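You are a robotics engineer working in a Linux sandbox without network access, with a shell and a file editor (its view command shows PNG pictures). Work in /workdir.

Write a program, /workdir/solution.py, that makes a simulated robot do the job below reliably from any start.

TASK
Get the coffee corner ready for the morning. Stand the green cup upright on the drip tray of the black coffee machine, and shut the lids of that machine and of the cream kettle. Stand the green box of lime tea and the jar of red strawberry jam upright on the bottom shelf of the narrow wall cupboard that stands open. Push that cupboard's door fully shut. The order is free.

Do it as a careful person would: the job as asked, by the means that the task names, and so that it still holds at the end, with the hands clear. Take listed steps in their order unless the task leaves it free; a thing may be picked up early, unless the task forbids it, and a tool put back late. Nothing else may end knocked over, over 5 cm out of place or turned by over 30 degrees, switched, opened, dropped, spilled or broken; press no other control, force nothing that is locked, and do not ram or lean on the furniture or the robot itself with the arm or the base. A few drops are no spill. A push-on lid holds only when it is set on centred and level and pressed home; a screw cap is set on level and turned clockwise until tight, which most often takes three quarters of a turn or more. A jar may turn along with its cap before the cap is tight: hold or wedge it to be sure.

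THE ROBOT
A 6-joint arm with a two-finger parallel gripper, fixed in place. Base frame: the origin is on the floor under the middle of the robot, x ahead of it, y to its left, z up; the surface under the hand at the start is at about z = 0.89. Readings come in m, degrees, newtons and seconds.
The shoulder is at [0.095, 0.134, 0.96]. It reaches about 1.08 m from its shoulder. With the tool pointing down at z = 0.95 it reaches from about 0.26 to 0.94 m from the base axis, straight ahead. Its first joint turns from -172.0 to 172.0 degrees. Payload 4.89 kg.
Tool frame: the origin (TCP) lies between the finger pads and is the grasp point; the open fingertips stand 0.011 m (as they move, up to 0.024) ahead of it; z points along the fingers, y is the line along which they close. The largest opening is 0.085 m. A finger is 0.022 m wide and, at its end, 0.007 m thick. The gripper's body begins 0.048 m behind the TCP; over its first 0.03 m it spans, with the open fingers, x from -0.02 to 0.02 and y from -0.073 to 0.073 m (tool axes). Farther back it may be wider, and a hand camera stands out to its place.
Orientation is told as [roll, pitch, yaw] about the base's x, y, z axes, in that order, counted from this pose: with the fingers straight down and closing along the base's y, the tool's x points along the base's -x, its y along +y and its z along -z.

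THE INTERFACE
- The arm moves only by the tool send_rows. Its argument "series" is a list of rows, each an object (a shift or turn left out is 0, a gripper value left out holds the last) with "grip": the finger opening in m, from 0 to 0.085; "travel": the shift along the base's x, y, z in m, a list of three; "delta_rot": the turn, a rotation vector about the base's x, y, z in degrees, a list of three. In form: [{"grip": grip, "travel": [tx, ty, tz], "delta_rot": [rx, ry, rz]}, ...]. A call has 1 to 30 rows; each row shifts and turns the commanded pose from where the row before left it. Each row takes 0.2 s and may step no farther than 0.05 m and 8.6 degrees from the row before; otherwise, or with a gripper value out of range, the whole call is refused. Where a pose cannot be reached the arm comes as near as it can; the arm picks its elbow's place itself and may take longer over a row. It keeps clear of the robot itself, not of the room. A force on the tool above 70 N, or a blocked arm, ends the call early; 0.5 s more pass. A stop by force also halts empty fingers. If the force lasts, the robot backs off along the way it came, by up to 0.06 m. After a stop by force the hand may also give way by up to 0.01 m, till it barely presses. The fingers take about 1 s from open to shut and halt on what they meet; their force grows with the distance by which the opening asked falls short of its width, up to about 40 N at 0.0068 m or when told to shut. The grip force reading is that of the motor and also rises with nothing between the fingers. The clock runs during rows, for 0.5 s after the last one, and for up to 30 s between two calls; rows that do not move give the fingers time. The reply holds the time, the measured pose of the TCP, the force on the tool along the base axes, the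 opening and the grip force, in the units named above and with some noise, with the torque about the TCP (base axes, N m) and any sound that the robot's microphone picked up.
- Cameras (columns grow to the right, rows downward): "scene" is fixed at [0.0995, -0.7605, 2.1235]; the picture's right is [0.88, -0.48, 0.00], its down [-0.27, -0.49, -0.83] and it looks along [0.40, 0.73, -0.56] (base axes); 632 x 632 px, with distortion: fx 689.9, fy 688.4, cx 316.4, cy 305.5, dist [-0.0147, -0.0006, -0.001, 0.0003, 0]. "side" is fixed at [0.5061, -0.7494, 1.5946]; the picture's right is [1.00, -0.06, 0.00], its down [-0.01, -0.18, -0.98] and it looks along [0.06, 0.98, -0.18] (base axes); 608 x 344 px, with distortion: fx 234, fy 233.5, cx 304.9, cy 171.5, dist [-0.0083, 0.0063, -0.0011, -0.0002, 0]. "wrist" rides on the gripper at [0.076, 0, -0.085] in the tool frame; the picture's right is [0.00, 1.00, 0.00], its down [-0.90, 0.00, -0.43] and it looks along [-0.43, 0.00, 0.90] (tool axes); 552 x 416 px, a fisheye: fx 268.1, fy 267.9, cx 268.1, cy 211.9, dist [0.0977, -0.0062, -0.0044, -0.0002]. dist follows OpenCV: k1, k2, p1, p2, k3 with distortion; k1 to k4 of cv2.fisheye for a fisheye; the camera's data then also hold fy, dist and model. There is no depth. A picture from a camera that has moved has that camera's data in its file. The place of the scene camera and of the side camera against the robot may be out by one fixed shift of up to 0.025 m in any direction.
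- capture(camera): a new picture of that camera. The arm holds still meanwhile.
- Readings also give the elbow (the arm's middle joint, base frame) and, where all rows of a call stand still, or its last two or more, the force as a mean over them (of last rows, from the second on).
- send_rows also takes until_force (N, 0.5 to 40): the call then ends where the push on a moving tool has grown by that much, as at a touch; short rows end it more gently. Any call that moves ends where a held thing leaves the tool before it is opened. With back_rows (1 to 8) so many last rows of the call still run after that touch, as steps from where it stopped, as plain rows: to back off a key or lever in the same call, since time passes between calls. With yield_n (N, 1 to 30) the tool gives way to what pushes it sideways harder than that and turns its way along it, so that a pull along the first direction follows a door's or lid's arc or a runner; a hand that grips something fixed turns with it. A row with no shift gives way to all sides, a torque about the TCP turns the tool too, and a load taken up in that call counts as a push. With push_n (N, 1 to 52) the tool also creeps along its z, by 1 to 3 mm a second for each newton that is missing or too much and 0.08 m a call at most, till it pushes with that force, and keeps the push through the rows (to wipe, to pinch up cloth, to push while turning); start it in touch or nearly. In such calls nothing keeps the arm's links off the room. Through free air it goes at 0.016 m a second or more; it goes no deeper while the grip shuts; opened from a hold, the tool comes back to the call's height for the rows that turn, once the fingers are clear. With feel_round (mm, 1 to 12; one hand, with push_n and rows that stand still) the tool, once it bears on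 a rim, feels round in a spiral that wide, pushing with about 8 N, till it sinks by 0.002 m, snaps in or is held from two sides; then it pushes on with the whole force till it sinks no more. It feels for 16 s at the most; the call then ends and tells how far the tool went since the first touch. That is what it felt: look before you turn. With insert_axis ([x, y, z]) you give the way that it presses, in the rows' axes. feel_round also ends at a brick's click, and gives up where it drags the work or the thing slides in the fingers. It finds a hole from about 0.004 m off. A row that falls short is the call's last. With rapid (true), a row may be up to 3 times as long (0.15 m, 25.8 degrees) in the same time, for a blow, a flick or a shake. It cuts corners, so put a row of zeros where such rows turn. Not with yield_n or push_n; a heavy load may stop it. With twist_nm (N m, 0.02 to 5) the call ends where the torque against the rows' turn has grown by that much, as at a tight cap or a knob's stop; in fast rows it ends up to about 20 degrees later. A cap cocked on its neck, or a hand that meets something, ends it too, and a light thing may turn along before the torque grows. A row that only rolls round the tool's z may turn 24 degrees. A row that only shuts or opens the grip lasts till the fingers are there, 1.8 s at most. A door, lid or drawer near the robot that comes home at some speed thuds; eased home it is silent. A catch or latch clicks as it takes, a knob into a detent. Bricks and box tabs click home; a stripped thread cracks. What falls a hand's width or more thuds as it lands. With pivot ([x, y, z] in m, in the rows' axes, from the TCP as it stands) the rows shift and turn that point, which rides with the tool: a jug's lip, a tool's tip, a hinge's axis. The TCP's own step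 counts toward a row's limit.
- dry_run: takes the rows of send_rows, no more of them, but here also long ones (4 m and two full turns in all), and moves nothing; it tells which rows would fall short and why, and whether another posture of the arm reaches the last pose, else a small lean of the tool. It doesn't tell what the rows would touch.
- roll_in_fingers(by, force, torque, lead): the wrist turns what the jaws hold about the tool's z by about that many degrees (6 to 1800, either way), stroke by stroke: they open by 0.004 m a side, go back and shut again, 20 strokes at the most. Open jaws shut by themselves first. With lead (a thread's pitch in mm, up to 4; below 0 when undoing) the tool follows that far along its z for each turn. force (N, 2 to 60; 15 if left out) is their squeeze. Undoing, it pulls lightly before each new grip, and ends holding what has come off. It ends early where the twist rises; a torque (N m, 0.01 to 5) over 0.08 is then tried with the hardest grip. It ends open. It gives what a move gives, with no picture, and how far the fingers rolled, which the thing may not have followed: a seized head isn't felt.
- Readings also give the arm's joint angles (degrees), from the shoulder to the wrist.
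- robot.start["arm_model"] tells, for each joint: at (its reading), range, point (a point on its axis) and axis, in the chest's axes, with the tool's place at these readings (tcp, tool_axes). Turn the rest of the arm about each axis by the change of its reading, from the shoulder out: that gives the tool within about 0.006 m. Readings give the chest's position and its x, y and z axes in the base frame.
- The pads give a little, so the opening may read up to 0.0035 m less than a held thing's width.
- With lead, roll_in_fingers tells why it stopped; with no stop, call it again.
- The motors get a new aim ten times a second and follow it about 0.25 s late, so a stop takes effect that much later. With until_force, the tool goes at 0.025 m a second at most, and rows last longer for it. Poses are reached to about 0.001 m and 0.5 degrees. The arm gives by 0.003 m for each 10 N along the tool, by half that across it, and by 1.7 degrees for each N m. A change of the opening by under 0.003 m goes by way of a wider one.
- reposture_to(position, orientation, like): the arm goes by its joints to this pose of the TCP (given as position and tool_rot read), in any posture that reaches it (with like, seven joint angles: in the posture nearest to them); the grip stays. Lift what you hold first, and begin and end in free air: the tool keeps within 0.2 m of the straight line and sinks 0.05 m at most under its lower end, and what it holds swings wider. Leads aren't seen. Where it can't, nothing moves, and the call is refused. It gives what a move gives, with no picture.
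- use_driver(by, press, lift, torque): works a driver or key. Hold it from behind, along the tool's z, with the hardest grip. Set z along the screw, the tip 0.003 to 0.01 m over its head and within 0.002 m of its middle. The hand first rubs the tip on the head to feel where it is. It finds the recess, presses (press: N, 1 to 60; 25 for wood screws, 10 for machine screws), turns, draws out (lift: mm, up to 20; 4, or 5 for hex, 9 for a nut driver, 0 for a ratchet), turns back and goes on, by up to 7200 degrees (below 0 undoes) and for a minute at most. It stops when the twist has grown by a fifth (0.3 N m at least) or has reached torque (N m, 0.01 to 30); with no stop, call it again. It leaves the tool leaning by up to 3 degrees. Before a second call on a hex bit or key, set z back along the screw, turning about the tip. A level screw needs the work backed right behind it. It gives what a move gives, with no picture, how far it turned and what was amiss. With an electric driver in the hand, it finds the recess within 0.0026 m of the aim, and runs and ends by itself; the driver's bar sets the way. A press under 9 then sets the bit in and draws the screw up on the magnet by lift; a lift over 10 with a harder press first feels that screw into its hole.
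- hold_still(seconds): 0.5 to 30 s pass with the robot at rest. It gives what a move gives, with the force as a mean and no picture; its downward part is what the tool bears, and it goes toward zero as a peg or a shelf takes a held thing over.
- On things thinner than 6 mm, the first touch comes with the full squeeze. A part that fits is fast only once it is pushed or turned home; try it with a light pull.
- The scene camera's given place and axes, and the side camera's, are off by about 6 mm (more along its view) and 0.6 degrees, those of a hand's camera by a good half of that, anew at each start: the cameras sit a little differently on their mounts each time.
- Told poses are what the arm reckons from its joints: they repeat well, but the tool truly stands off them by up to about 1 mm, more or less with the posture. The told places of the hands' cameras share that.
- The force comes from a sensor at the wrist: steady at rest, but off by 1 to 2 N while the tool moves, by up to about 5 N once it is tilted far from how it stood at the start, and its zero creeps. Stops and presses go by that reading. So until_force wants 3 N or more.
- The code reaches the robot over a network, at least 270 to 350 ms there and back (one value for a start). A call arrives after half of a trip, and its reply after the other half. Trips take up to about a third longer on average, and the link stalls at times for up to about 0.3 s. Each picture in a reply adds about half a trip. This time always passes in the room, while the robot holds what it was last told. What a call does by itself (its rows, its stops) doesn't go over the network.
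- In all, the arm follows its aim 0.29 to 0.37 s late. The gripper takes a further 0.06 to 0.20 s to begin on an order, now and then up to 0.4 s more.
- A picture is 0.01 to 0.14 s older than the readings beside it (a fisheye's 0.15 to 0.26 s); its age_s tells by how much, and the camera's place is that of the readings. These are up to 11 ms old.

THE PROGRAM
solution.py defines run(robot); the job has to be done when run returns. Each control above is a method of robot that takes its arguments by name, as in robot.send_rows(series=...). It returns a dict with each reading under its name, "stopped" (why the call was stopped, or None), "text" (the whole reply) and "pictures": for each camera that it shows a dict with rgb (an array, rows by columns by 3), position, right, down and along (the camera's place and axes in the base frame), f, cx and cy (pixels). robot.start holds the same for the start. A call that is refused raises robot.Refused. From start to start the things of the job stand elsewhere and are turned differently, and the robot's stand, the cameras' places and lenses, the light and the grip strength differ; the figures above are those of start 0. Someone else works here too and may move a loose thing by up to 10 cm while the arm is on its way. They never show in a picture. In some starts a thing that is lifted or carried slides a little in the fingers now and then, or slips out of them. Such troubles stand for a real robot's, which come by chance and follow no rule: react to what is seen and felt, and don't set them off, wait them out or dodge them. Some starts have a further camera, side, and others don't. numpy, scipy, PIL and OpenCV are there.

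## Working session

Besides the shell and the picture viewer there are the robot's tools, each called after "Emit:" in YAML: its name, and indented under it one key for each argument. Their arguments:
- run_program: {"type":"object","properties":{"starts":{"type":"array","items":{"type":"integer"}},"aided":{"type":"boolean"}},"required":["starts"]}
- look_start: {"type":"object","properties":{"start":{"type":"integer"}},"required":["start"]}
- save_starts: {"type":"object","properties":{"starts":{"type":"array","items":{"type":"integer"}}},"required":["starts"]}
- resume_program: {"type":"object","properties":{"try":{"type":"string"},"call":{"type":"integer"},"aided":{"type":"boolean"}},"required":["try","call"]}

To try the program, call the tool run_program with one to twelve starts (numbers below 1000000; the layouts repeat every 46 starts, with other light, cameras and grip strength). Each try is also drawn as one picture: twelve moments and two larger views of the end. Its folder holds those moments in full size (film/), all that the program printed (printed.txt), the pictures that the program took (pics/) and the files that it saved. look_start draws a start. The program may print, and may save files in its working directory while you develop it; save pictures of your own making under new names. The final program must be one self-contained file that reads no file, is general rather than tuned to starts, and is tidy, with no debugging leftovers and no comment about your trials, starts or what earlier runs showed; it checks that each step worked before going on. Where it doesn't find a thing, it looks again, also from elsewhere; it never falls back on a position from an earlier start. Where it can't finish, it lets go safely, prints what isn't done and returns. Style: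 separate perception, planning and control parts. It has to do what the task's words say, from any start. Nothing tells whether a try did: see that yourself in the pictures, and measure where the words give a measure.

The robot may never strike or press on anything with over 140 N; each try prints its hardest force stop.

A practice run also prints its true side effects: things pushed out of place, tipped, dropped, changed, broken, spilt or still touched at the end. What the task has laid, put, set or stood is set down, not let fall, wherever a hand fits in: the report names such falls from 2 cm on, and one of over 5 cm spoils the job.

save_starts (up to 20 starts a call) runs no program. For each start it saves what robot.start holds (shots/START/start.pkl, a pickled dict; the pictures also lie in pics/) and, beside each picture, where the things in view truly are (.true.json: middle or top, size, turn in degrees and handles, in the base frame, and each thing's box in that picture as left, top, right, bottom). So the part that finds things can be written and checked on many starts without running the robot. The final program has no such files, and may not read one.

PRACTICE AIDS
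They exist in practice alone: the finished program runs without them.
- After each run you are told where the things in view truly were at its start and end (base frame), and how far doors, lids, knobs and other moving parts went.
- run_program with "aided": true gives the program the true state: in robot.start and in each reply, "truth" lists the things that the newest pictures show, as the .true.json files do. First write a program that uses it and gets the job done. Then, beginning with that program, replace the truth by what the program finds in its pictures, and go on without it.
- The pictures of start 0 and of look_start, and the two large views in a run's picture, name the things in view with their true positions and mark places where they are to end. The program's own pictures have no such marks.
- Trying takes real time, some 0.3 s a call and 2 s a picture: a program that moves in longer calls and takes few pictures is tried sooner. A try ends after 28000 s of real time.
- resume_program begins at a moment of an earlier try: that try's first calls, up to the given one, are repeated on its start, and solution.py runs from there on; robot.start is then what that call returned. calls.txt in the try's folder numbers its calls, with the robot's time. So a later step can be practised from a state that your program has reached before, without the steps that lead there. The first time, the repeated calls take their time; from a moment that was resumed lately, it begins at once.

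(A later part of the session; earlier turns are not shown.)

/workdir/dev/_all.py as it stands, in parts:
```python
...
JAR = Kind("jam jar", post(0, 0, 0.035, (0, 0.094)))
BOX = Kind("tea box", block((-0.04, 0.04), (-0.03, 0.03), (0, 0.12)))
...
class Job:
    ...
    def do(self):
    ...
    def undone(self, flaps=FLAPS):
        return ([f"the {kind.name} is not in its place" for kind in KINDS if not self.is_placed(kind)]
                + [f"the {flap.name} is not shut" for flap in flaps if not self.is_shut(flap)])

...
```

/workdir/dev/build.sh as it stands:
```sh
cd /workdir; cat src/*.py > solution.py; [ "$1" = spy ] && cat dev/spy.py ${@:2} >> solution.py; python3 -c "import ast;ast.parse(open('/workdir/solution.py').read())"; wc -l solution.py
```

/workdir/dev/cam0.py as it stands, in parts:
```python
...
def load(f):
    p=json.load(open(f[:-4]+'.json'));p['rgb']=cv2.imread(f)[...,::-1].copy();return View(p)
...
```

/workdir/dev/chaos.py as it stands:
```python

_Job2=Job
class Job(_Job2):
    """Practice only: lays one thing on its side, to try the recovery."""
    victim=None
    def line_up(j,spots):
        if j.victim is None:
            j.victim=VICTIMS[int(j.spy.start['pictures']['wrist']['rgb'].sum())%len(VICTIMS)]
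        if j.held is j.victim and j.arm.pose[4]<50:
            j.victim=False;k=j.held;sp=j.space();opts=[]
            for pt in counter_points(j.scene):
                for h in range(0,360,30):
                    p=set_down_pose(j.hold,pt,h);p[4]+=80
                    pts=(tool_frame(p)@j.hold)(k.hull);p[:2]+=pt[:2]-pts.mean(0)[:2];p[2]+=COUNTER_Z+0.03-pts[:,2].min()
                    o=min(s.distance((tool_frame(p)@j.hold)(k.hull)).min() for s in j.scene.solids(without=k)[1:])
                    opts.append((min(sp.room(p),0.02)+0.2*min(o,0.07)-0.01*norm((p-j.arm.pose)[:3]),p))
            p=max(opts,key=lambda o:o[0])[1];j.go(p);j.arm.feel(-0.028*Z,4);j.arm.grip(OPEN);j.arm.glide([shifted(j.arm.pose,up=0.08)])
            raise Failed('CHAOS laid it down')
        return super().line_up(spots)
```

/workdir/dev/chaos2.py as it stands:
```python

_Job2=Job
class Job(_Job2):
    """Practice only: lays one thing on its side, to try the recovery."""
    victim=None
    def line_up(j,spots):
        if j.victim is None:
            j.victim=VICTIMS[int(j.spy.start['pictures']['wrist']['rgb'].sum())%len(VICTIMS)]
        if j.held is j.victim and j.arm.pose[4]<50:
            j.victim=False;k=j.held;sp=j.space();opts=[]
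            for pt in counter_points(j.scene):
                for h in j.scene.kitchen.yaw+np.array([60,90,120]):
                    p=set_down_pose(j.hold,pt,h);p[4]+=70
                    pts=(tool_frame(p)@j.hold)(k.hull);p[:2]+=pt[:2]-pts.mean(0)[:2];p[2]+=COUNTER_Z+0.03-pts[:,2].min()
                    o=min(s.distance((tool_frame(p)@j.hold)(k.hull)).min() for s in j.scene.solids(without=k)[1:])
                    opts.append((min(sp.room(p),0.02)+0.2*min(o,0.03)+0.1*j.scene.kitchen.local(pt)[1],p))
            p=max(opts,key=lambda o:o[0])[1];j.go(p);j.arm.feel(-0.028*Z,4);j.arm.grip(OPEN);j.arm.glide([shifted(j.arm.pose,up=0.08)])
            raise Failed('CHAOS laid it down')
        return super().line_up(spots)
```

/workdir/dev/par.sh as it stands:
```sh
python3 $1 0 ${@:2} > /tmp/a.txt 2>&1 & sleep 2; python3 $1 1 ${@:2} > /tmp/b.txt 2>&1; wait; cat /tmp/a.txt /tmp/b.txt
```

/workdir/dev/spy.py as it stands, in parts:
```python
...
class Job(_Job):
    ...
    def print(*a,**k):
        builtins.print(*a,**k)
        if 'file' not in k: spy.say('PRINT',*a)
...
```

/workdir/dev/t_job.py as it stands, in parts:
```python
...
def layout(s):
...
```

```bash
cd /workdir; sed -i 's/set_down_pose(j.hold,pt,h)/set_down_pose(j.hold,Spot(pt,0,0),h)/' dev/chaos.py dev/chaos2.py; cat dev/t_lying.py; echo ------; cat dev/t_job.py; echo -----; cat dev/spy.py; cat dev/digest.sh; cat dev/final.py
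```

```text
from t_job import *
def lying_layout(s):
    rng=np.random.default_rng(s);sc=true_scene(s%34);K=sc.kitchen;k=KINDS[s%3];p0=K.local(sc.things.pop(k).origin)
    if k is not BOX: sc.things[BOX]=K@Frame.level(-0.145,0.095,SHELF_Z,85)
    if k is CUP: sc.things[JAR]=K@Frame.level(-0.27,0.09,SHELF_Z,85)
    while True:
        P=lying_postures(k);p=p0+np.r_[rng.normal(0,0.05,2),0]+(0,0.03,0)
        f=Frame(K(p))@P[rng.integers(len(P))]
        if k is CUP: f=f@Frame.level(0,0,0,rng.choice((-62,62)))
        if p[1]>-0.268 and p[0]>-0.56 and min(x.distance(f(k.hull)).min() for x in sc.solids()[2:])>0.003: sc.things[k]=f;return sc,k
if __name__=='__main__':
    for s in (range(int(sys.argv[2]),int(sys.argv[3])) if len(sys.argv)==4 else list(map(int,sys.argv[2].split(','))))[int(sys.argv[1])::2]:
        sc,k=lying_layout(s);f=sc.things[k];K=sc.kitchen;sc.angles.update({BREWER_LID:0,KETTLE_LID:0});t=time.time()
        j=FakeJob(sc,np.r_[K((-0.27,-0.318,1.174)),K.yaw+90,58]);j.scene=sc;j.lost=set();b=io.StringIO()
        with contextlib.redirect_stdout(b): j.bring_things_home()
        print(s,k.name[-3:],K.local(f(k.body.frame.origin))[:2],f'dir{wrap(bearing(f.axes[:,2])-K.yaw):.0f}',' | '.join(l[3:] for l in j.log if l[:3]==k.name[-3:]),f'arm{j.arm.least[0]*1000:.0f} {time.time()-t:.0f}s','NONE' if j.undone(()) else '',b.getvalue().replace('\n',' ')[:100],flush=True)
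------
from common import *
import io,contextlib
# kinematic run of the real Job with perfect perception. usage: t_job.py half first last
class FakeArm:
    def __init__(s,pose,job): s.pose=pose;s.opening=OPEN;s.job=job;s.length=0;s.least=(1,'')
    frame=property(lambda s:tool_frame(s.pose))
    def holds(s,w): return True
    def grip(s,o): s.opening=0.07 if s.job.held else o
    def grip_gently(s,w): s.opening=w
    def glide(s,poses,step=0,until_force=None):
        c=np.vstack([unwound(s.pose),poses]);c[1:,3]+=unwound(c[1])[3]-c[1,3];way=along(c)
        sol=s.job.true().solids(without=s.job.held)
        g=min((o.distance(p)-r).min() for p,r in solve_arm(way)[2][1:] for o in sol)
        s.least=min(s.least,(g,sys._getframe(1).f_code.co_name));s.length+=norm(np.diff(way,axis=0)*POSE_SCALE).sum();s.pose=way[-1]
    travel=Arm.travel
    def feel(s,shift,force): s.glide([s.pose+np.r_[shift*(1-(0.009 if force<5 else 0.017)/norm(shift)),0,0]]);return True
class FakeJob(Job):
    def __init__(j,sc,pose):
        R=type('R',(),dict(start={}))();super().__init__(R);j.T=sc;j.arm=FakeArm(pose,j);j.eyes=type('E',(),dict(hand_view=lambda s:None))();j.log=[]
    def true(j): return j.T
    def survey(j):
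        j.scene=Scene(j.T.kitchen)
        for look in SURVEY:
            with attempt('survey'): j.view_from(look)
        j.scene=j.T;j.lost=set()
    def notice(j,view,expected=None): pass
    def inspect(j,look,*flaps):
        with attempt('look'): j.view_from(look)
    def has_slid(j,*a): return False
    def move(j,p):
        j.log.append(f"{p.kind.name[-3:]}{'' if p.spot.run_in else '*'} h{wrap(p.grasp[3]-j.T.kitchen.yaw):.0f} p{p.grasp[4]:.0f} r{p.room*1000:.0f}");super().move(p)
def layout(s):
    sc=true_scene(s%34)
    if s<34: return sc
    rng=np.random.default_rng(s);K=sc.kitchen;sc.things={}
    for k in KINDS:
        while True:
            o=true_scene(int(rng.integers(34)));p=o.kitchen.local(o.things[k].origin)+np.r_[rng.normal(0,0.03,2),0]
            f=K@Frame.level(*p,rng.uniform(0,360))
            if p[1]>-0.268 and min(x.distance(f(k.hull)).min() for x in sc.solids()[2:])>0.025: sc.things[k]=f;break
    return sc
def sim(s,sc=None):
    t=time.time();j=FakeJob(sc or layout(s),np.r_[pickle.load(open(f'/workdir/shots/{s%34}/start.pkl','rb'))['position'],0,90]);b=io.StringIO()
    with contextlib.redirect_stdout(b):
        with attempt('go on'): j.do()
    print(s,' | '.join(j.log),f'arm{j.arm.least[0]*1000:.0f} L{j.arm.length:.0f} {time.time()-t:.0f}s',j.undone() or '',b.getvalue().replace('\n',' ')[:300],flush=True);return j
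if __name__=='__main__':
    for s in (range(int(sys.argv[2]),int(sys.argv[3])) if len(sys.argv)==4 else list(map(int,sys.argv[2].split(','))))[int(sys.argv[1])::2]: sim(s)
-----


import pickle,sys,time
SPYNAMES={'coffee cup':CUP,'jam jar':JAR,'lime tea box':BOX}
SPYFLAPS={'coffee brewer lid':BREWER_LID,'kettle lid':KETTLE_LID,'narrow wall cupboard door':DOOR}
def _fr(f): return None if f is None else (f.origin,f.axes)
class Spy:
    def __init__(s,r):
        s.r=r;s.start=r.start;s.Refused=r.Refused;s.n=0;s.last=r.start;s.f=open('log.pkl','wb');s.t=open('calls.log','w');s.seen={};s.job=None;s.truth={}
    def keep(s,r,tag):
        j=s.job;sc=j.scene
        state=dict(mount=_fr(j.eyes.mount.frame@j.eyes.skew),lost=[k.name for k in j.lost],held=j.held and j.held.name,hold=_fr(j.hold))
        if sc: state.update(kitchen=_fr(sc.kitchen),brewer=_fr(sc.brewer),kettle=_fr(sc.kettle),angles={f.name:a for f,a in sc.angles.items()},things={k.name:_fr(f) for k,f in sc.things.items()})
        for cam,p in r['pictures'].items():
            p=dict(p);p['rgb']=None
            pickle.dump(dict(n=s.n,tag=tag,cam=cam,pic=p,truth=r.get('truth'),state=state,reading={k:v for k,v in s.last.items() if k not in('pictures','truth')}),s.f);s.f.flush()
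    def say(s,*a): print(*a,file=s.t,flush=True)
    def __getattr__(s,name):
        def call(**kw):
            r=getattr(s.r,name)(**kw);s.n+=1
            f=sys._getframe(1);names=[]
            while f and f.f_code.co_name not in('run','do'): names.append(f.f_code.co_name);f=f.f_back
            where='>'.join(n for n in names[::-1] if n[0]!='_' and n not in('bring_things_home','move','hand_view','travel','glide','view_from'))
            if name!='capture':
                s.last=r
                extra=[l for l in r['text'].split('\n') if l.split(':')[0] not in ('clock','position','tool_rot','wrist_force','moment','opening','grip_force','joint angles','elbow','chest position','chest axes','mean force',"joints allow a turn about the tool's z of") and not l.startswith('stopped')]
                a=Arm(s);a.reading=r;K=s.job.scene.kitchen if s.job.scene else Frame()
                s.say(f"  #{s.n} {r['clock']} {where} {len(kw.get('series',[]))}r K={K.local(r['position']).round(3)} h{wrap(a.pose[3]-K.yaw):.0f} p{a.pose[4]:.0f} F={r['wrist_force']} o={r['opening']} g={r['grip_force']} {('STOP '+r['stopped'].split(';')[0]) if r['stopped'] else ''} {extra or ''}")
            else:
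                s.keep(r,where);s.say(f"  #{s.n} capture {kw['camera']} {where}")
            s.truth={t['name']:t for t in r.get('truth') or []}
            for t in s.truth.values():
                if t['name'] in SPYNAMES:
                    a=Arm(s);a.reading=s.last;c=np.array(t['centre']);rel=a.frame.local(c)
                    if t['name'] in s.seen and norm(c-s.seen[t['name']][0])>0.004 and norm(rel-s.seen[t['name']][1])>0.004:
                        s.say('     TRUTH',t['name'],'moved',(c-s.seen[t['name']][0]).round(3),'in hand',rel.round(3),'was',s.seen[t['name']][1].round(3),'tilt',t['tilt'],'foot',t['foot_top_z'][0])
                    s.seen[t['name']]=c,rel
            return r
        return call
    def err(s,k,f):
        t=[t for n,t in s.truth.items() if SPYNAMES.get(n) is k]
        if not t or f is None: return ''
        t=t[0];d=f((0.0195*(k is CUP),0,k.height/2))-t['centre']
        return f" e{norm(d)*1000:.0f}"+('' if k is JAR else f"/{wrap(f.yaw-t['yaw'],180 if k is BOX else 360):.0f}d")+(' BIGERR' if norm(d)>0.012 else '')
_Job=Job
class Job(_Job):
    def __init__(j,robot): super().__init__(robot);robot.job=j;j.spy=robot
    def notice(j,view,expected=None):
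        t=time.process_time();super().notice(view,expected);K=j.scene.kitchen
        j.spy.say('   NOTICE',' | '.join(k.name[-3:]+('?' if k in j.lost else '')+(f" {K.local(f.origin).round(3)} y{wrap(f.yaw-K.yaw):.0f}{' LYING' if f.tilt>20 else ''}"+j.spy.err(k,f) if (f:=j.scene.things.get(k)) else '') for k in KINDS),f'{time.process_time()-t:.1f}s')
    def has_slid(j,*a):
        h=j.hold;r=super().has_slid(*a)
        j.spy.say('   HOLD',j.held.name,'SLID' if r else '',(j.hold.origin-h.origin).round(3),round((h.inverse()@j.hold).tilt,1),j.spy.err(j.held,j.arm.frame@j.hold));return r
    def inspect(j,look,*flaps):
        super().inspect(look,*flaps)
        for f in flaps: j.spy.say('   ANGLE',f.name,j.scene.angles[f],[t['now'] for n,t in j.spy.truth.items() if SPYFLAPS.get(n) is f])
    def survey(j):
        super().survey();sc=j.scene;K=sc.kitchen
        j.spy.say('SURVEY',K.origin.round(4),round(K.yaw,2),'brewer',K.local(sc.brewer.origin).round(4),round(sc.brewer.yaw-K.yaw,1),'kettle',K.local(sc.kettle.origin).round(4),round(sc.kettle.yaw-K.yaw,1),[int(a) for a in sc.angles.values()],'mount',round(j.eyes.mount.score,2),[t['pivot'] for n,t in j.spy.truth.items() if n=='narrow wall cupboard door'])
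    def move(j,p):
        K=j.scene.kitchen;j.spy.say('PLAN',p.kind.name,f'h{wrap(p.grasp[3]-K.yaw):.0f} p{p.grasp[4]:.0f}',K.local(p.spot.point).round(3),f'room {p.room*1000:.0f} cpu {time.process_time():.0f}');return super().move(p)
_run=run
def run(robot):
    global print
    np.set_printoptions(suppress=True,linewidth=200);spy=Spy(robot)
    import builtins
    def print(*a,**k):
        builtins.print(*a,**k)
        if 'file' not in k: spy.say('PRINT',*a)
    _run(spy);spy.say('cpu',round(time.process_time()))
for r in "$@"; do echo "== $r"; grep -h "^PLAN\|^PRINT\|^SURVEY\|SLID\|TRUTH\|ANGLE\|^cpu\|heard: [^c]\|STOP" $r/calls.log | grep -v "feel.*STOP.*as much as\|ANGLE.* 0 \[-\?0.0\]\|ANGLE.* 2[1-4] \[22" | cut -c1-190; echo "bigerr $(grep -c BIGERR $r/calls.log) lost $(grep -c 'NOTICE.*?' $r/calls.log)"; done
from common import *
for run in sys.argv[1:]:
    T=true_scene(int(run.split('start')[1]));last={}
    with open(run+'/log.pkl','rb') as f:
        try:
            while True:
                e=pickle.load(f);T=truth_at(e,T);last.update({t['name']:t for t in e['truth'] or []})
        except EOFError: pass
    print(run[5:],*[f"{k.name[-3:]} {(T.brewer if k is CUP else T.kitchen).local(T.things[k].origin)} t{last[NAMES[k]]['tilt']}" for k in KINDS],'gap',round(BOX.body.placed(T.things[BOX]).distance(T.things[JAR](JAR.hull)).min(),3),list(T.angles.values()))
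```

```bash
cd /workdir; cat > dev/t_chaos.py <<'E'
from t_job import *
import t_job
g=dict(vars(t_job));g['Job']=FakeJob
exec(open('/workdir/dev/chaos2.py').read(),g)
for s,v in [(187,JAR),(191,BOX),(198,BOX),(202,JAR),(206,BOX),(215,JAR)][int(sys.argv[1])::2]:
    t=time.time();l=s%46
    j=g['Job'](layout(l),np.r_[pickle.load(open(f'/workdir/shots/{l}/start.pkl','rb'))['position'],0,90]);j.victim=v;b=io.StringIO()
    with contextlib.redirect_stdout(b): j.do()
    print(s,v.name,' | '.join(j.log),f'arm{j.arm.least[0]*1000:.0f} {time.time()-t:.0f}s',j.undone() or '',b.getvalue().replace('\n',' ')[:300],flush=True)
E
time bash dev/par.sh dev/t_chaos.py
```

```text
187 jam jar box h16 p24 r20 | jar h50 p30 r22 | cup h-50 p30 r15 arm19 12s  Could not set down the jam jar: CHAOS laid it down. 
198 tea box box h101 p21 r26 | jar h100 p30 r23 | cup h-180 p35 r18 arm42 10s  Could not set down the tea box: CHAOS laid it down. 
206 tea box box h91 p21 r23 | jar h15 p30 r23 | cup h-45 p35 r16 arm52 10s  Could not set down the tea box: CHAOS laid it down. 
191 tea box jar h-45 p30 r24 | cup h-55 p35 r18 | box h24 p27 r23 arm37 11s  Could not set down the tea box: CHAOS laid it down. 
202 jam jar box h73 p21 r23 | jar h105 p25 r22 | cup h-35 p35 r16 arm57 11s  Could not set down the jam jar: CHAOS laid it down. 
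215 jam jar box h89 p18 r24 | jar h85 p25 r21 | cup h145 p35 r18 arm57 10s  Could not set down the jam jar: CHAOS laid it down. 
real	0m35.033s
user	1m5.059s
sys	0m0.446s
```

```bash
cd /workdir; echo "VICTIMS=[JAR,BOX,BOX]" > /tmp/v.py; bash dev/build.sh spy dev/chaos2.py /tmp/v.py
```

```text
1824 solution.py
```

Emit:
run_program:
  starts: [187,191,198,202,206,215]
  aided: true

```text
start 187: the program ran to its end; ended at 816 s after 263 calls; force stops 0; side effects: none; picture: runs/032_start187/film.png
truly, at the start (base frame, m): coffee brewer lid middle [0.311, 0.722, 1.251], turned to 75.0 degrees (shut 0.0, open 80.0); kettle lid middle [0.496, 0.672, 1.161], turned to 75.0 degrees (shut 0.0, open 82.0); jam jar middle [0.446, 0.454, 0.937], turned 176.0 degrees; narrow wall cupboard bottom shelf top [0.4, 0.749, 1.497], turned 0.0 degrees; lime tea box middle [0.512, 0.3, 0.95], turned -164.0 degrees; coffee cup middle [0.23, 0.413, 0.929], turned -52.0 degrees; coffee brewer cup tray top [0.297, 0.593, 0.912], turned -6.0 degrees; narrow wall cupboard door middle [0.589, 0.372, 1.828], turned to 90.0 degrees (shut 0.0, open 95.0)
truly, at the end (base frame, m): coffee brewer lid middle [0.304, 0.651, 1.192], turned to -0.0 degrees (shut 0.0, open 80.0); kettle lid middle [0.503, 0.714, 1.105], turned to -0.0 degrees (shut 0.0, open 82.0); jam jar middle [0.437, 0.662, 1.544], turned -153.0 degrees; narrow wall cupboard bottom shelf top [0.4, 0.749, 1.497], turned 0.0 degrees; lime tea box middle [0.312, 0.662, 1.557], turned 97.0 degrees; coffee cup middle [0.314, 0.605, 0.951], turned 32.0 degrees; coffee brewer cup tray top [0.297, 0.593, 0.912], turned -6.0 degrees; narrow wall cupboard door middle [0.4, 0.579, 1.828],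 turned to -0.0 degrees (shut 0.0, open 95.0); coffee brewer power button middle [0.27, 0.583, 1.13], slid to -0.0 (shut 0.0, open 0.002); coffee brewer cup button middle [0.322, 0.577, 1.13], slid to -0.0 (shut 0.0, open 0.002)
truly, parts that move: coffee brewer lid turns from 0 (shut) to 80 (open) degrees: 75 at the start, -0 to 75 on the way, -0 at the end; kettle lid turns from 0 (shut) to 82 (open) degrees: 75 at the start, -0 to 75 on the way, -0 at the end; narrow wall cupboard door turns from 0 (shut) to 95 (open) degrees: 90 at the start, 0 to 90 on the way, -0 at the end; coffee brewer cup button slides from 0 (shut) to 2 (open) mm: -0 at the start, -0 to -0 on the way, -0 at the end; coffee brewer power button slides from 0 (shut) to 2 (open) mm: -0 at the start, -0 to -0 on the way, -0 at the end; dishwasher start button slides from 0 (shut) to 2 (open) mm: -0 at the start, -0 to -0 on the way, -0 at the end; kettle switch turns from 0 (shut) to 14 (open) degrees: 0 at the start, 0 to 0 on the way, 0 at the end; oven mode dial turns from 0 (shut) to 270 (open) degrees: 0 at the start, 0 to 0 on the way, 0 at the end
Could not set down the tea box: CHAOS laid it down.
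Could not set down the jam jar: stopped in row 10: the held thing left the tool; the commanded pose is now the measured one.
Could not set down the tea box: stopped in row 13: the held thing left the tool; the commanded pose is now the measured one.
Could not pick up the tea box: things are not where they were.
The coffee corner is ready.

start 191: the program ran to its end; ended at 622 s after 197 calls; force stops 0; side effects: none; picture: runs/032_start191/film.png
truly, at the start (base frame, m): coffee brewer lid middle [0.695, 0.397, 1.251], turned to 75.0 degrees (shut 0.0, open 80.0); kettle lid middle [0.79, 0.231, 1.161], turned to 75.0 degrees (shut 0.0, open 82.0); jam jar middle [0.401, 0.308, 0.937], turned -145.0 degrees; lime tea box middle [0.561, 0.061, 0.95], turned 159.0 degrees; coffee cup middle [0.36, 0.176, 0.929], turned -58.0 degrees; coffee brewer cup tray top [0.595, 0.315, 0.912], turned -51.0 degrees; narrow wall cupboard door middle [0.644, -0.048, 1.828], turned to 90.0 degrees (shut 0.0, open 95.0); coffee brewer cup button middle [0.601, 0.287, 1.13], slid to -0.0 (shut 0.0, open 0.002); coffee brewer power button middle [0.568, 0.327, 1.13], slid to -0.0 (shut 0.0, open 0.002); coffee brewer middle [0.666, 0.373, 1.031], turned -51.0 degrees; kettle middle [0.802, 0.24, 1.004], turned -145.0 degrees; kettle switch middle [0.727, 0.305, 0.928], turned to 0.0 degrees (shut 0.0, open 14.0)
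truly, at the end (base frame, m): coffee brewer lid middle [0.64, 0.352, 1.192], turned to -0.0 degrees (shut 0.0, open 80.0); kettle lid middle [0.825, 0.255, 1.105], turned to -0.0 degrees (shut 0.0, open 82.0); jam jar middle [0.75, 0.253, 1.544], turned 139.0 degrees; narrow wall cupboard bottom shelf top [0.777, 0.353, 1.497], turned -45.0 degrees; lime tea box middle [0.647, 0.361, 1.557], turned -121.0 degrees; coffee cup middle [0.591, 0.333, 0.951], turned 91.0 degrees; coffee brewer cup tray top [0.595, 0.315, 0.912], turned -51.0 degrees; narrow wall cupboard door middle [0.657, 0.233, 1.828], turned to -0.0 degrees (shut 0.0, open 95.0); coffee brewer power button middle [0.568, 0.327, 1.13], slid to -0.0 (shut 0.0, open 0.002); coffee brewer cup button middle [0.601, 0.287, 1.13], slid to -0.0 (shut 0.0, open 0.002)
truly, parts that move: coffee brewer lid turns from 0 (shut) to 80 (open) degrees: 75 at the start, -0 to 75 on the way, -0 at the end; kettle lid turns from 0 (shut) to 82 (open) degrees: 75 at the start, -0 to 75 on the way, -0 at the end; narrow wall cupboard door turns from 0 (shut) to 95 (open) degrees: 90 at the start, 0 to 90 on the way, -0 at the end; coffee brewer cup button slides from 0 (shut) to 2 (open) mm: -0 at the start, -0 to -0 on the way, -0 at the end; coffee brewer power button slides from 0 (shut) to 2 (open) mm: -0 at the start, -0 to -0 on the way, -0 at the end; kettle switch turns from 0 (shut) to 14 (open) degrees: 0 at the start, 0 to 0 on the way, 0 at the end; dishwasher start button slides from 0 (shut) to 2 (open) mm: -0 at the start, -0 to -0 on the way, -0 at the end; dishwasher program dial turns from 0 (shut) to 240 (open) degrees: 0 at the start, 0 to 0 on the way, 0 at the end
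Could not pick up the jam jar: things are not where they were.
Could not set down the tea box: CHAOS laid it down.
The coffee corner is ready.

start 198: the program ran to its end; ended at 656 s after 216 calls; force stops 0; side effects: none; picture: runs/032_start198/film.png
truly, at the start (base frame, m): coffee brewer lid middle [0.311, 0.722, 1.251], turned to 75.0 degrees (shut 0.0, open 80.0); kettle lid middle [0.496, 0.672, 1.161], turned to 75.0 degrees (shut 0.0, open 82.0); jam jar middle [0.273, 0.406, 0.937], turned 121.0 degrees; narrow wall cupboard bottom shelf top [0.4, 0.749, 1.497], turned 0.0 degrees; lime tea box middle [0.526, 0.392, 0.95], turned -79.0 degrees; coffee cup middle [0.118, 0.508, 0.929], turned 141.0 degrees; coffee brewer cup tray top [0.297, 0.593, 0.912], turned -6.0 degrees; narrow wall cupboard door middle [0.589, 0.372, 1.828], turned to 90.0 degrees (shut 0.0, open 95.0)
truly, at the end (base frame, m): coffee brewer lid middle [0.304, 0.651, 1.192], turned to -0.0 degrees (shut 0.0, open 80.0); kettle lid middle [0.503, 0.714, 1.105], turned to -0.0 degrees (shut 0.0, open 82.0); narrow wall cupboard bottom shelf top [0.4, 0.749, 1.497], turned 0.0 degrees; coffee cup middle [0.312, 0.604, 0.951], turned 35.0 degrees; narrow wall cupboard door middle [0.4, 0.579, 1.828], turned to -0.0 degrees (shut 0.0, open 95.0); coffee brewer power button middle [0.27, 0.583, 1.13], slid to -0.0 (shut 0.0, open 0.002); coffee brewer cup button middle [0.322, 0.577, 1.13], slid to -0.0 (shut 0.0, open 0.002)
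truly, parts that move: coffee brewer lid turns from 0 (shut) to 80 (open) degrees: 75 at the start, -0 to 75 on the way, -0 at the end; kettle lid turns from 0 (shut) to 82 (open) degrees: 75 at the start, -0 to 75 on the way, -0 at the end; narrow wall cupboard door turns from 0 (shut) to 95 (open) degrees: 90 at the start, 0 to 90 on the way, -0 at the end; coffee brewer cup button slides from 0 (shut) to 2 (open) mm: -0 at the start, -0 to -0 on the way, -0 at the end; coffee brewer power button slides from 0 (shut) to 2 (open) mm: -0 at the start, -0 to -0 on the way, -0 at the end; dishwasher start button slides from 0 (shut) to 2 (open) mm: -0 at the start, -0 to -0 on the way, -0 at the end; kettle switch turns from 0 (shut) to 14 (open) degrees: 0 at the start, 0 to 0 on the way, 0 at the end; oven mode dial turns from 0 (shut) to 270 (open) degrees: 0 at the start, 0 to 0 on the way, 0 at the end
Could not set down the tea box: CHAOS laid it down.
The coffee corner is ready.

start 202: the program ran to its end; ended at 633 s after 205 calls; force stops 0; side effects: none; picture: runs/032_start202/film.png
truly, at the start (base frame, m): coffee brewer lid middle [0.731, 0.291, 1.251], turned to 75.0 degrees (shut 0.0, open 80.0); kettle lid middle [0.826, 0.125, 1.161], turned to 75.0 degrees (shut 0.0, open 82.0); jam jar middle [0.439, 0.081, 0.937], turned 92.0 degrees; narrow wall cupboard bottom shelf top [0.813, 0.247, 1.497], turned -45.0 degrees; lime tea box middle [0.707, -0.105, 0.95], turned 28.0 degrees; coffee cup middle [0.417, 0.278, 0.929], turned -103.0 degrees; coffee brewer cup tray top [0.63, 0.209, 0.912], turned -51.0 degrees; narrow wall cupboard door middle [0.679, -0.154, 1.828], turned to 90.0 degrees (shut 0.0, open 95.0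); coffee brewer power button middle [0.603, 0.221, 1.13], slid to -0.0 (shut 0.0, open 0.002); coffee brewer cup button middle [0.636, 0.181, 1.13], slid to -0.0 (shut 0.0, open 0.002); coffee brewer middle [0.702, 0.267, 1.031], turned -51.0 degrees
truly, at the end (base frame, m): coffee brewer lid middle [0.675, 0.246, 1.192], turned to -0.0 degrees (shut 0.0, open 80.0); kettle lid middle [0.861, 0.149, 1.105], turned to -0.0 degrees (shut 0.0, open 82.0); narrow wall cupboard bottom shelf top [0.813, 0.247, 1.497], turned -45.0 degrees; coffee cup middle [0.645, 0.204, 0.951], turned -15.0 degrees; narrow wall cupboard door middle [0.692, 0.127, 1.828], turned to -0.0 degrees (shut 0.0, open 95.0); coffee brewer power button middle [0.603, 0.221, 1.13], slid to -0.0 (shut 0.0, open 0.002); coffee brewer cup button middle [0.636, 0.181, 1.13], slid to -0.0 (shut 0.0, open 0.002)
truly, parts that move: coffee brewer lid turns from 0 (shut) to 80 (open) degrees: 75 at the start, -0 to 75 on the way, -0 at the end; kettle lid turns from 0 (shut) to 82 (open) degrees: 75 at the start, -0 to 75 on the way, -0 at the end; narrow wall cupboard door turns from 0 (shut) to 95 (open) degrees: 90 at the start, 0 to 90 on the way, -0 at the end; coffee brewer power button slides from 0 (shut) to 2 (open) mm: -0 at the start, -0 to -0 on the way, -0 at the end; coffee brewer cup button slides from 0 (shut) to 2 (open) mm: -0 at the start, -0 to -0 on the way, -0 at the end; dishwasher start button slides from 0 (shut) to 2 (open) mm: -0 at the start, -0 to -0 on the way, -0 at the end; kettle switch turns from 0 (shut) to 14 (open) degrees: 0 at the start, 0 to 0 on the way, 0 at the end; oven mode dial turns from 0 (shut) to 270 (open) degrees: 0 at the start, 0 to 0 on the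 way, 0 at the end
Could not set down the tea box: CHAOS laid it down.
The coffee corner is ready.

start 206: the program ran to its end; ended at 591 s after 201 calls; force stops 0; side effects: none; picture: runs/032_start206/film.png
truly, at the start (base frame, m): coffee brewer lid middle [0.731, 0.361, 1.251], turned to 75.0 degrees (shut 0.0, open 80.0); kettle lid middle [0.826, 0.195, 1.161], turned to 75.0 degrees (shut 0.0, open 82.0); jam jar middle [0.594, -0.105, 0.937], turned 134.0 degrees; narrow wall cupboard bottom shelf top [0.812, 0.317, 1.497], turned -45.0 degrees; lime tea box middle [0.617, 0.105, 0.95], turned -134.0 degrees; coffee cup middle [0.258, 0.281, 0.929], turned -139.0 degrees; coffee brewer cup tray top [0.63, 0.28, 0.912], turned -51.0 degrees; narrow wall cupboard door middle [0.679, -0.083, 1.828], turned to 90.0 degrees (shut 0.0, open 95.0); coffee brewer cup button middle [0.636, 0.251, 1.13], slid to -0.0 (shut 0.0, open 0.002); coffee brewer power button middle [0.603, 0.292, 1.13], slid to -0.0 (shut 0.0, open 0.002); coffee brewer middle [0.701, 0.338, 1.031], turned -51.0 degrees
truly, at the end (base frame, m): coffee brewer lid middle [0.675, 0.317, 1.192], turned to -0.0 degrees (shut 0.0, open 80.0); kettle lid middle [0.861, 0.22, 1.105], turned to -0.0 degrees (shut 0.0, open 82.0); narrow wall cupboard bottom shelf top [0.812, 0.317, 1.497], turned -45.0 degrees; coffee cup middle [0.643, 0.272, 0.951], turned -22.0 degrees; narrow wall cupboard door middle [0.692, 0.197, 1.828], turned to -0.0 degrees (shut 0.0, open 95.0); coffee brewer power button middle [0.603, 0.292, 1.13], slid to -0.0 (shut 0.0, open 0.002); coffee brewer cup button middle [0.636, 0.251, 1.13], slid to -0.0 (shut 0.0, open 0.002)
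truly, parts that move: coffee brewer lid turns from 0 (shut) to 80 (open) degrees: 75 at the start, -0 to 75 on the way, -0 at the end; kettle lid turns from 0 (shut) to 82 (open) degrees: 75 at the start, -0 to 75 on the way, -0 at the end; narrow wall cupboard door turns from 0 (shut) to 95 (open) degrees: 90 at the start, 0 to 90 on the way, -0 at the end; coffee brewer cup button slides from 0 (shut) to 2 (open) mm: -0 at the start, -0 to -0 on the way, -0 at the end; coffee brewer power button slides from 0 (shut) to 2 (open) mm: -0 at the start, -0 to -0 on the way, -0 at the end; dishwasher start button slides from 0 (shut) to 2 (open) mm: -0 at the start, -0 to -0 on the way, -0 at the end; kettle switch turns from 0 (shut) to 14 (open) degrees: 0 at the start, 0 to 0 on the way, 0 at the end; oven mode dial turns from 0 (shut) to 270 (open) degrees: 0 at the start, 0 to 0 on the way, 0 at the end
Could not set down the jam jar: CHAOS laid it down.
The coffee corner is ready.

start 215: the program ran to its end; ended at 632 s after 199 calls; force stops 0; side effects: none; picture: runs/032_start215/film.png
truly, at the start (base frame, m): coffee brewer lid middle [0.731, 0.291, 1.251], turned to 75.0 degrees (shut 0.0, open 80.0); kettle lid middle [0.826, 0.125, 1.161], turned to 75.0 degrees (shut 0.0, open 82.0); jam jar middle [0.54, -0.018, 0.937], turned 71.0 degrees; narrow wall cupboard bottom shelf top [0.813, 0.247, 1.497], turned -45.0 degrees; lime tea box middle [0.617, -0.102, 0.95], turned -136.0 degrees; coffee cup middle [0.38, 0.208, 0.929], turned 59.0 degrees; coffee brewer cup tray top [0.63, 0.209, 0.912], turned -51.0 degrees; narrow wall cupboard door middle [0.679, -0.154, 1.828], turned to 90.0 degrees (shut 0.0, open 95.0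); coffee brewer power button middle [0.603, 0.221, 1.13], slid to -0.0 (shut 0.0, open 0.002); coffee brewer cup button middle [0.636, 0.181, 1.13], slid to -0.0 (shut 0.0, open 0.002); coffee brewer middle [0.702, 0.267, 1.031], turned -51.0 degrees
truly, at the end (base frame, m): coffee brewer lid middle [0.675, 0.246, 1.192], turned to -0.0 degrees (shut 0.0, open 80.0); kettle lid middle [0.861, 0.149, 1.105], turned to -0.0 degrees (shut 0.0, open 82.0); jam jar middle [0.787, 0.146, 1.544], turned 44.0 degrees; narrow wall cupboard bottom shelf top [0.813, 0.247, 1.497], turned -45.0 degrees; lime tea box middle [0.684, 0.256, 1.557], turned -121.0 degrees; coffee cup middle [0.647, 0.205, 0.951], turned -12.0 degrees; coffee brewer cup tray top [0.63, 0.209, 0.912], turned -51.0 degrees; narrow wall cupboard door middle [0.692, 0.127, 1.828], turned to -0.0 degrees (shut 0.0, open 95.0); coffee brewer power button middle [0.603, 0.221, 1.13], slid to -0.0 (shut 0.0, open 0.002); coffee brewer cup button middle [0.636, 0.181, 1.13], slid to -0.0 (shut 0.0, open 0.002)
truly, parts that move: coffee brewer lid turns from 0 (shut) to 80 (open) degrees: 75 at the start, -0 to 75 on the way, -0 at the end; kettle lid turns from 0 (shut) to 82 (open) degrees: 75 at the start, -0 to 75 on the way, -0 at the end; narrow wall cupboard door turns from 0 (shut) to 95 (open) degrees: 90 at the start, 0 to 90 on the way, -0 at the end; coffee brewer power button slides from 0 (shut) to 2 (open) mm: -0 at the start, -0 to -0 on the way, -0 at the end; coffee brewer cup button slides from 0 (shut) to 2 (open) mm: -0 at the start, -0 to -0 on the way, -0 at the end; dishwasher start button slides from 0 (shut) to 2 (open) mm: -0 at the start, -0 to -0 on the way, -0 at the end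; kettle switch turns from 0 (shut) to 14 (open) degrees: 0 at the start, 0 to 0 on the way, 0 at the end; oven mode dial turns from 0 (shut) to 270 (open) degrees: 0 at the start, 0 to 0 on the way, 0 at the end
Could not set down the tea box: CHAOS laid it down.
Could not pick up the tea box: things are not where they were.
The coffee corner is ready.
```

```bash
cd /workdir; bash dev/digest.sh runs/032_*; python3 dev/final.py runs/032_*; grep -c leant runs/032_*/calls.log
```

```text
== runs/032_start187
SURVEY [0.598  0.5717 0.    ] 0.22 brewer [-0.3001  0.023   0.    ] -6.8 kettle [-0.0946  0.144   0.    ] -10.3 [77, 74, 90] mount 0.79 [[0.598, 0.57, 1.481]]
PLAN tea box h17 p24 [-0.145  0.095  1.497] room 19 cpu 51
     TRUTH lime tea box moved [ 0.004  0.007 -0.02 ] in hand [0.005 0.    0.052] was [0.015 0.    0.033] tilt 90 foot 0.89
PRINT Could not set down the tea box: CHAOS laid it down.
PLAN jam jar h50 p30 [-0.16   0.09   1.497] room 23 cpu 68
  #76 259.1 set_down>line_up>line_up>go 17r K=[-0.176 -0.098  1.141] h53 p30 F=[-0.6, -1.6, 2.9] o=0.0 g=30.0 STOP stopped in row 10: the held thing left the tool 
     TRUTH jam jar moved [ 0.014 -0.007 -0.029] in hand [ 0.177 -0.043  0.102] was [0.014 0.    0.011] tilt 0 foot 0.89
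PRINT Could not set down the jam jar: stopped in row 10: the held thing left the tool; the commanded pose is now the measured one.
PLAN jam jar h40 p30 [-0.16   0.09   1.497] room 23 cpu 85
     TRUTH jam jar moved [-0.043  0.042  0.293] in hand [0.017 0.    0.015] was [ 0.014 -0.     0.012] tilt 3 foot 1.211
PLAN tea box h60 p113 [-0.52 -0.14  0.89] room 16 cpu 99
PLAN tea box h-28 p30 [-0.285  0.095  1.497] room 15 cpu 114
  #155 492.1 set_down>line_up>line_up>go 13r K=[-0.498  0.033  1.189] h11 p47 F=[-0.9, 0.3, 0.1] o=0.0571 g=0.0 STOP stopped in row 13: the held thing left the tool ['heard: thud']
     TRUTH lime tea box moved [-0.018 -0.058 -0.136] in hand [0.179 0.036 0.16 ] was [0.012 0.    0.033] tilt 0 foot 0.89
PRINT Could not set down the tea box: stopped in row 13: the held thing left the tool; the commanded pose is now the measured one.
PLAN cup h-0 p40 [-0.3    0.023  0.912] room 14 cpu 131
PLAN tea box h173 p90 [-0.52 -0.09  0.89] room 23 cpu 141
PLAN tea box h179 p21 [-0.285  0.095  1.497] room 23 cpu 154
PRINT Could not pick up the tea box: things are not where they were.
PLAN tea box h179 p21 [-0.285  0.095  1.497] room 23 cpu 160
PRINT The coffee corner is ready.
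cpu 172
bigerr 2 lost 1
== runs/032_start191
SURVEY [0.7899 0.0878 0.    ] -44.81 brewer [-0.2999  0.0231  0.    ] -6.3 kettle [-0.0955  0.1443  0.    ] -9.8 [76, 74, 90] mount 0.8 [[0.791, 0.086, 1.481]]
PLAN jam jar h-45 p30 [-0.145  0.09   1.497] room 24 cpu 53
     TRUTH jam jar moved [-0.001  0.068  0.   ] in hand [0.073 0.    0.07 ] was [0.074 0.001 0.178] tilt 0 foot 0.89
PRINT Could not pick up the jam jar: things are not where they were.
PLAN jam jar h145 p30 [-0.145  0.09   1.497] room 24 cpu 65
PLAN cup h-55 p35 [-0.3    0.023  0.912] room 18 cpu 78
PLAN tea box h24 p27 [-0.27   0.095  1.497] room 23 cpu 95
     TRUTH lime tea box moved [ 0.008  0.002 -0.019] in hand [ 0.003 -0.001  0.05 ] was [ 0.013 -0.001  0.032] tilt 90 foot 0.89
PRINT Could not set down the tea box: CHAOS laid it down.
PLAN tea box h60 p113 [-0.52 -0.14  0.89] room 14 cpu 110
PLAN tea box h152 p21 [-0.295  0.095  1.497] room 23 cpu 121
PRINT The coffee corner is ready.
cpu 135
bigerr 0 lost 0
== runs/032_start198
SURVEY [0.5963 0.5715 0.    ] 0.28 brewer [-0.2999  0.0243  0.    ] -6.4 kettle [-0.0944  0.1446  0.    ] -10.1 [76, 74, 90] mount 0.78 [[0.598, 0.57, 1.481]]
PLAN tea box h101 p21 [-0.145  0.095  1.497] room 26 cpu 50
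     TRUTH lime tea box moved [ 0.004  0.004 -0.018] in hand [ 0.01  -0.004  0.046] was [0.015 0.    0.029] tilt 90 foot 0.89
PRINT Could not set down the tea box: CHAOS laid it down.
PLAN jam jar h100 p30 [-0.16   0.09   1.497] room 22 cpu 69
PLAN cup h160 p35 [-0.3    0.024  0.912] room 15 cpu 92
PLAN tea box h-92 p90 [-0.22 -0.09  0.89] room 13 cpu 105
PLAN tea box h-150 p113 [-0.17 -0.09  0.89] room 22 cpu 117
PLAN tea box h121 p21 [-0.285  0.095  1.497] room 22 cpu 130
PRINT The coffee corner is ready.
cpu 143
bigerr 1 lost 0
== runs/032_start202
SURVEY [ 0.8259 -0.0186  0.    ] -44.86 brewer [-0.2999  0.0231  0.    ] -6.3 kettle [-0.0952  0.1444 -0.    ] -9.9 [76, 74, 90] mount 0.75 [[0.826, -0.02, 1.481]]
PLAN tea box h73 p21 [-0.145  0.095  1.497] room 23 cpu 48
     TRUTH lime tea box moved [ 0.009  0.004 -0.02 ] in hand [0.005 0.001 0.048] was [ 0.015 -0.     0.028] tilt 90 foot 0.89
PRINT Could not set down the tea box: CHAOS laid it down.
PLAN jam jar h105 p25 [-0.145  0.09   1.497] room 22 cpu 63
PLAN cup h-35 p35 [-0.3    0.023  0.912] room 16 cpu 86
PLAN tea box h60 p90 [-0.17 -0.09  0.89] room 13 cpu 102
PLAN tea box h1 p133 [-0.22 -0.14  0.89] room 21 cpu 116
PLAN tea box h89 p21 [-0.295  0.095  1.497] room 23 cpu 129
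PRINT The coffee corner is ready.
cpu 144
bigerr 0 lost 0
== runs/032_start206
SURVEY [ 0.8257  0.0526 -0.    ] -44.83 brewer [-0.3001  0.023   0.    ] -6.2 kettle [-0.0952  0.1442  0.    ] -9.9 [76, 74, 90] mount 0.75 [[0.826, 0.051, 1.481]]
PLAN tea box h90 p21 [-0.145  0.095  1.497] room 23 cpu 46
PLAN jam jar h55 p30 [-0.27   0.09   1.497] room 24 cpu 60
     TRUTH jam jar moved [ 0.004  0.003 -0.017] in hand [ 0.006 -0.001  0.029] was [0.013 0.    0.013] tilt 90 foot 0.875
PRINT Could not set down the jam jar: CHAOS laid it down.
PLAN cup h-45 p35 [-0.3    0.023  0.912] room 16 cpu 74
PLAN jam jar h89 p90 [-0.17 -0.09  0.89] room 13 cpu 90
PLAN jam jar h1 p146 [-0.22 -0.09  0.89] room 21 cpu 101
PLAN jam jar h55 p30 [-0.27   0.09   1.497] room 24 cpu 110
   ANGLE cupboard door 22 [21.9]
PRINT The coffee corner is ready.
cpu 123
bigerr 0 lost 0
== runs/032_start215
SURVEY [ 0.826  -0.0195  0.    ] -44.88 brewer [-0.3005  0.0226  0.    ] -6.3 kettle [-0.0953  0.1445  0.    ] -10.2 [76, 75, 90] mount 0.86 [[0.826, -0.02, 1.481]]
PLAN tea box h89 p18 [-0.145  0.095  1.497] room 24 cpu 50
     TRUTH lime tea box moved [0.015 0.012 0.058] in hand [0.019 0.    0.028] was [0.015 0.    0.025] tilt 30 foot 0.966
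     TRUTH lime tea box moved [ 0.008 -0.005 -0.007] in hand [ 0.013 -0.007  0.034] was [ 0.019 -0.     0.029] tilt 84 foot 0.89
     TRUTH lime tea box moved [ 0.007 -0.008 -0.002] in hand [ 0.011 -0.017  0.117] was [ 0.013 -0.007  0.034] tilt 90 foot 0.89
PRINT Could not set down the tea box: CHAOS laid it down.
PLAN jam jar h85 p25 [-0.145  0.09   1.497] room 23 cpu 70
PLAN cup h125 p35 [-0.3    0.023  0.912] room 15 cpu 84
PLAN tea box h-119 p90 [-0.22 -0.14  0.89] room 13 cpu 101
     TRUTH lime tea box moved [ 0.012 -0.092 -0.009] in hand [-0.016  0.08   0.09 ] was [ 0.    -0.011  0.137] tilt 90 foot 0.89
PRINT Could not pick up the tea box: things are not where they were.
PLAN tea box h59 p113 [-0.22 -0.19  0.89] room 13 cpu 117
PLAN tea box h90 p18 [-0.295  0.095  1.497] room 25 cpu 129
PRINT The coffee corner is ready.
cpu 144
bigerr 17 lost 3
032_start187 box [-0.286  0.092  1.497] t0 jar [-0.161  0.092  1.497] t0 cup [0.    0.002 0.912] t0 gap 0.06 [-0.0, -0.0, -0.0]
032_start191 box [-0.296  0.093  1.497] t0 jar [-0.147  0.089  1.497] t0 cup [-0.001 -0.003  0.912] t0 gap 0.079 [-0.0, -0.0, -0.0]
032_start198 box [-0.286  0.095  1.497] t0 jar [-0.16   0.094  1.497] t0 cup [-0.001 -0.     0.912] t0 gap 0.061 [-0.0, -0.0, -0.0]
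032_start202 box [-0.296  0.095  1.497] t0 jar [-0.145  0.093  1.497] t0 cup [-0.002 -0.003  0.912] t0 gap 0.082 [-0.0, -0.0, -0.0]
032_start206 box [-0.146  0.097  1.497] t0 jar [-0.272  0.091  1.497] t0 cup [-0.002 -0.004  0.912] t0 gap 0.046 [-0.0, -0.0, -0.0]
032_start215 box [-0.296  0.095  1.497] t0 jar [-0.145  0.09   1.497] t0 cup [-0.001 -0.001  0.912] t0 gap 0.081 [-0.0, -0.0, -0.0]
runs/032_start187/calls.log:0
runs/032_start191/calls.log:0
runs/032_start198/calls.log:0
runs/032_start202/calls.log:0
runs/032_start206/calls.log:0
runs/032_start215/calls.log:0
```

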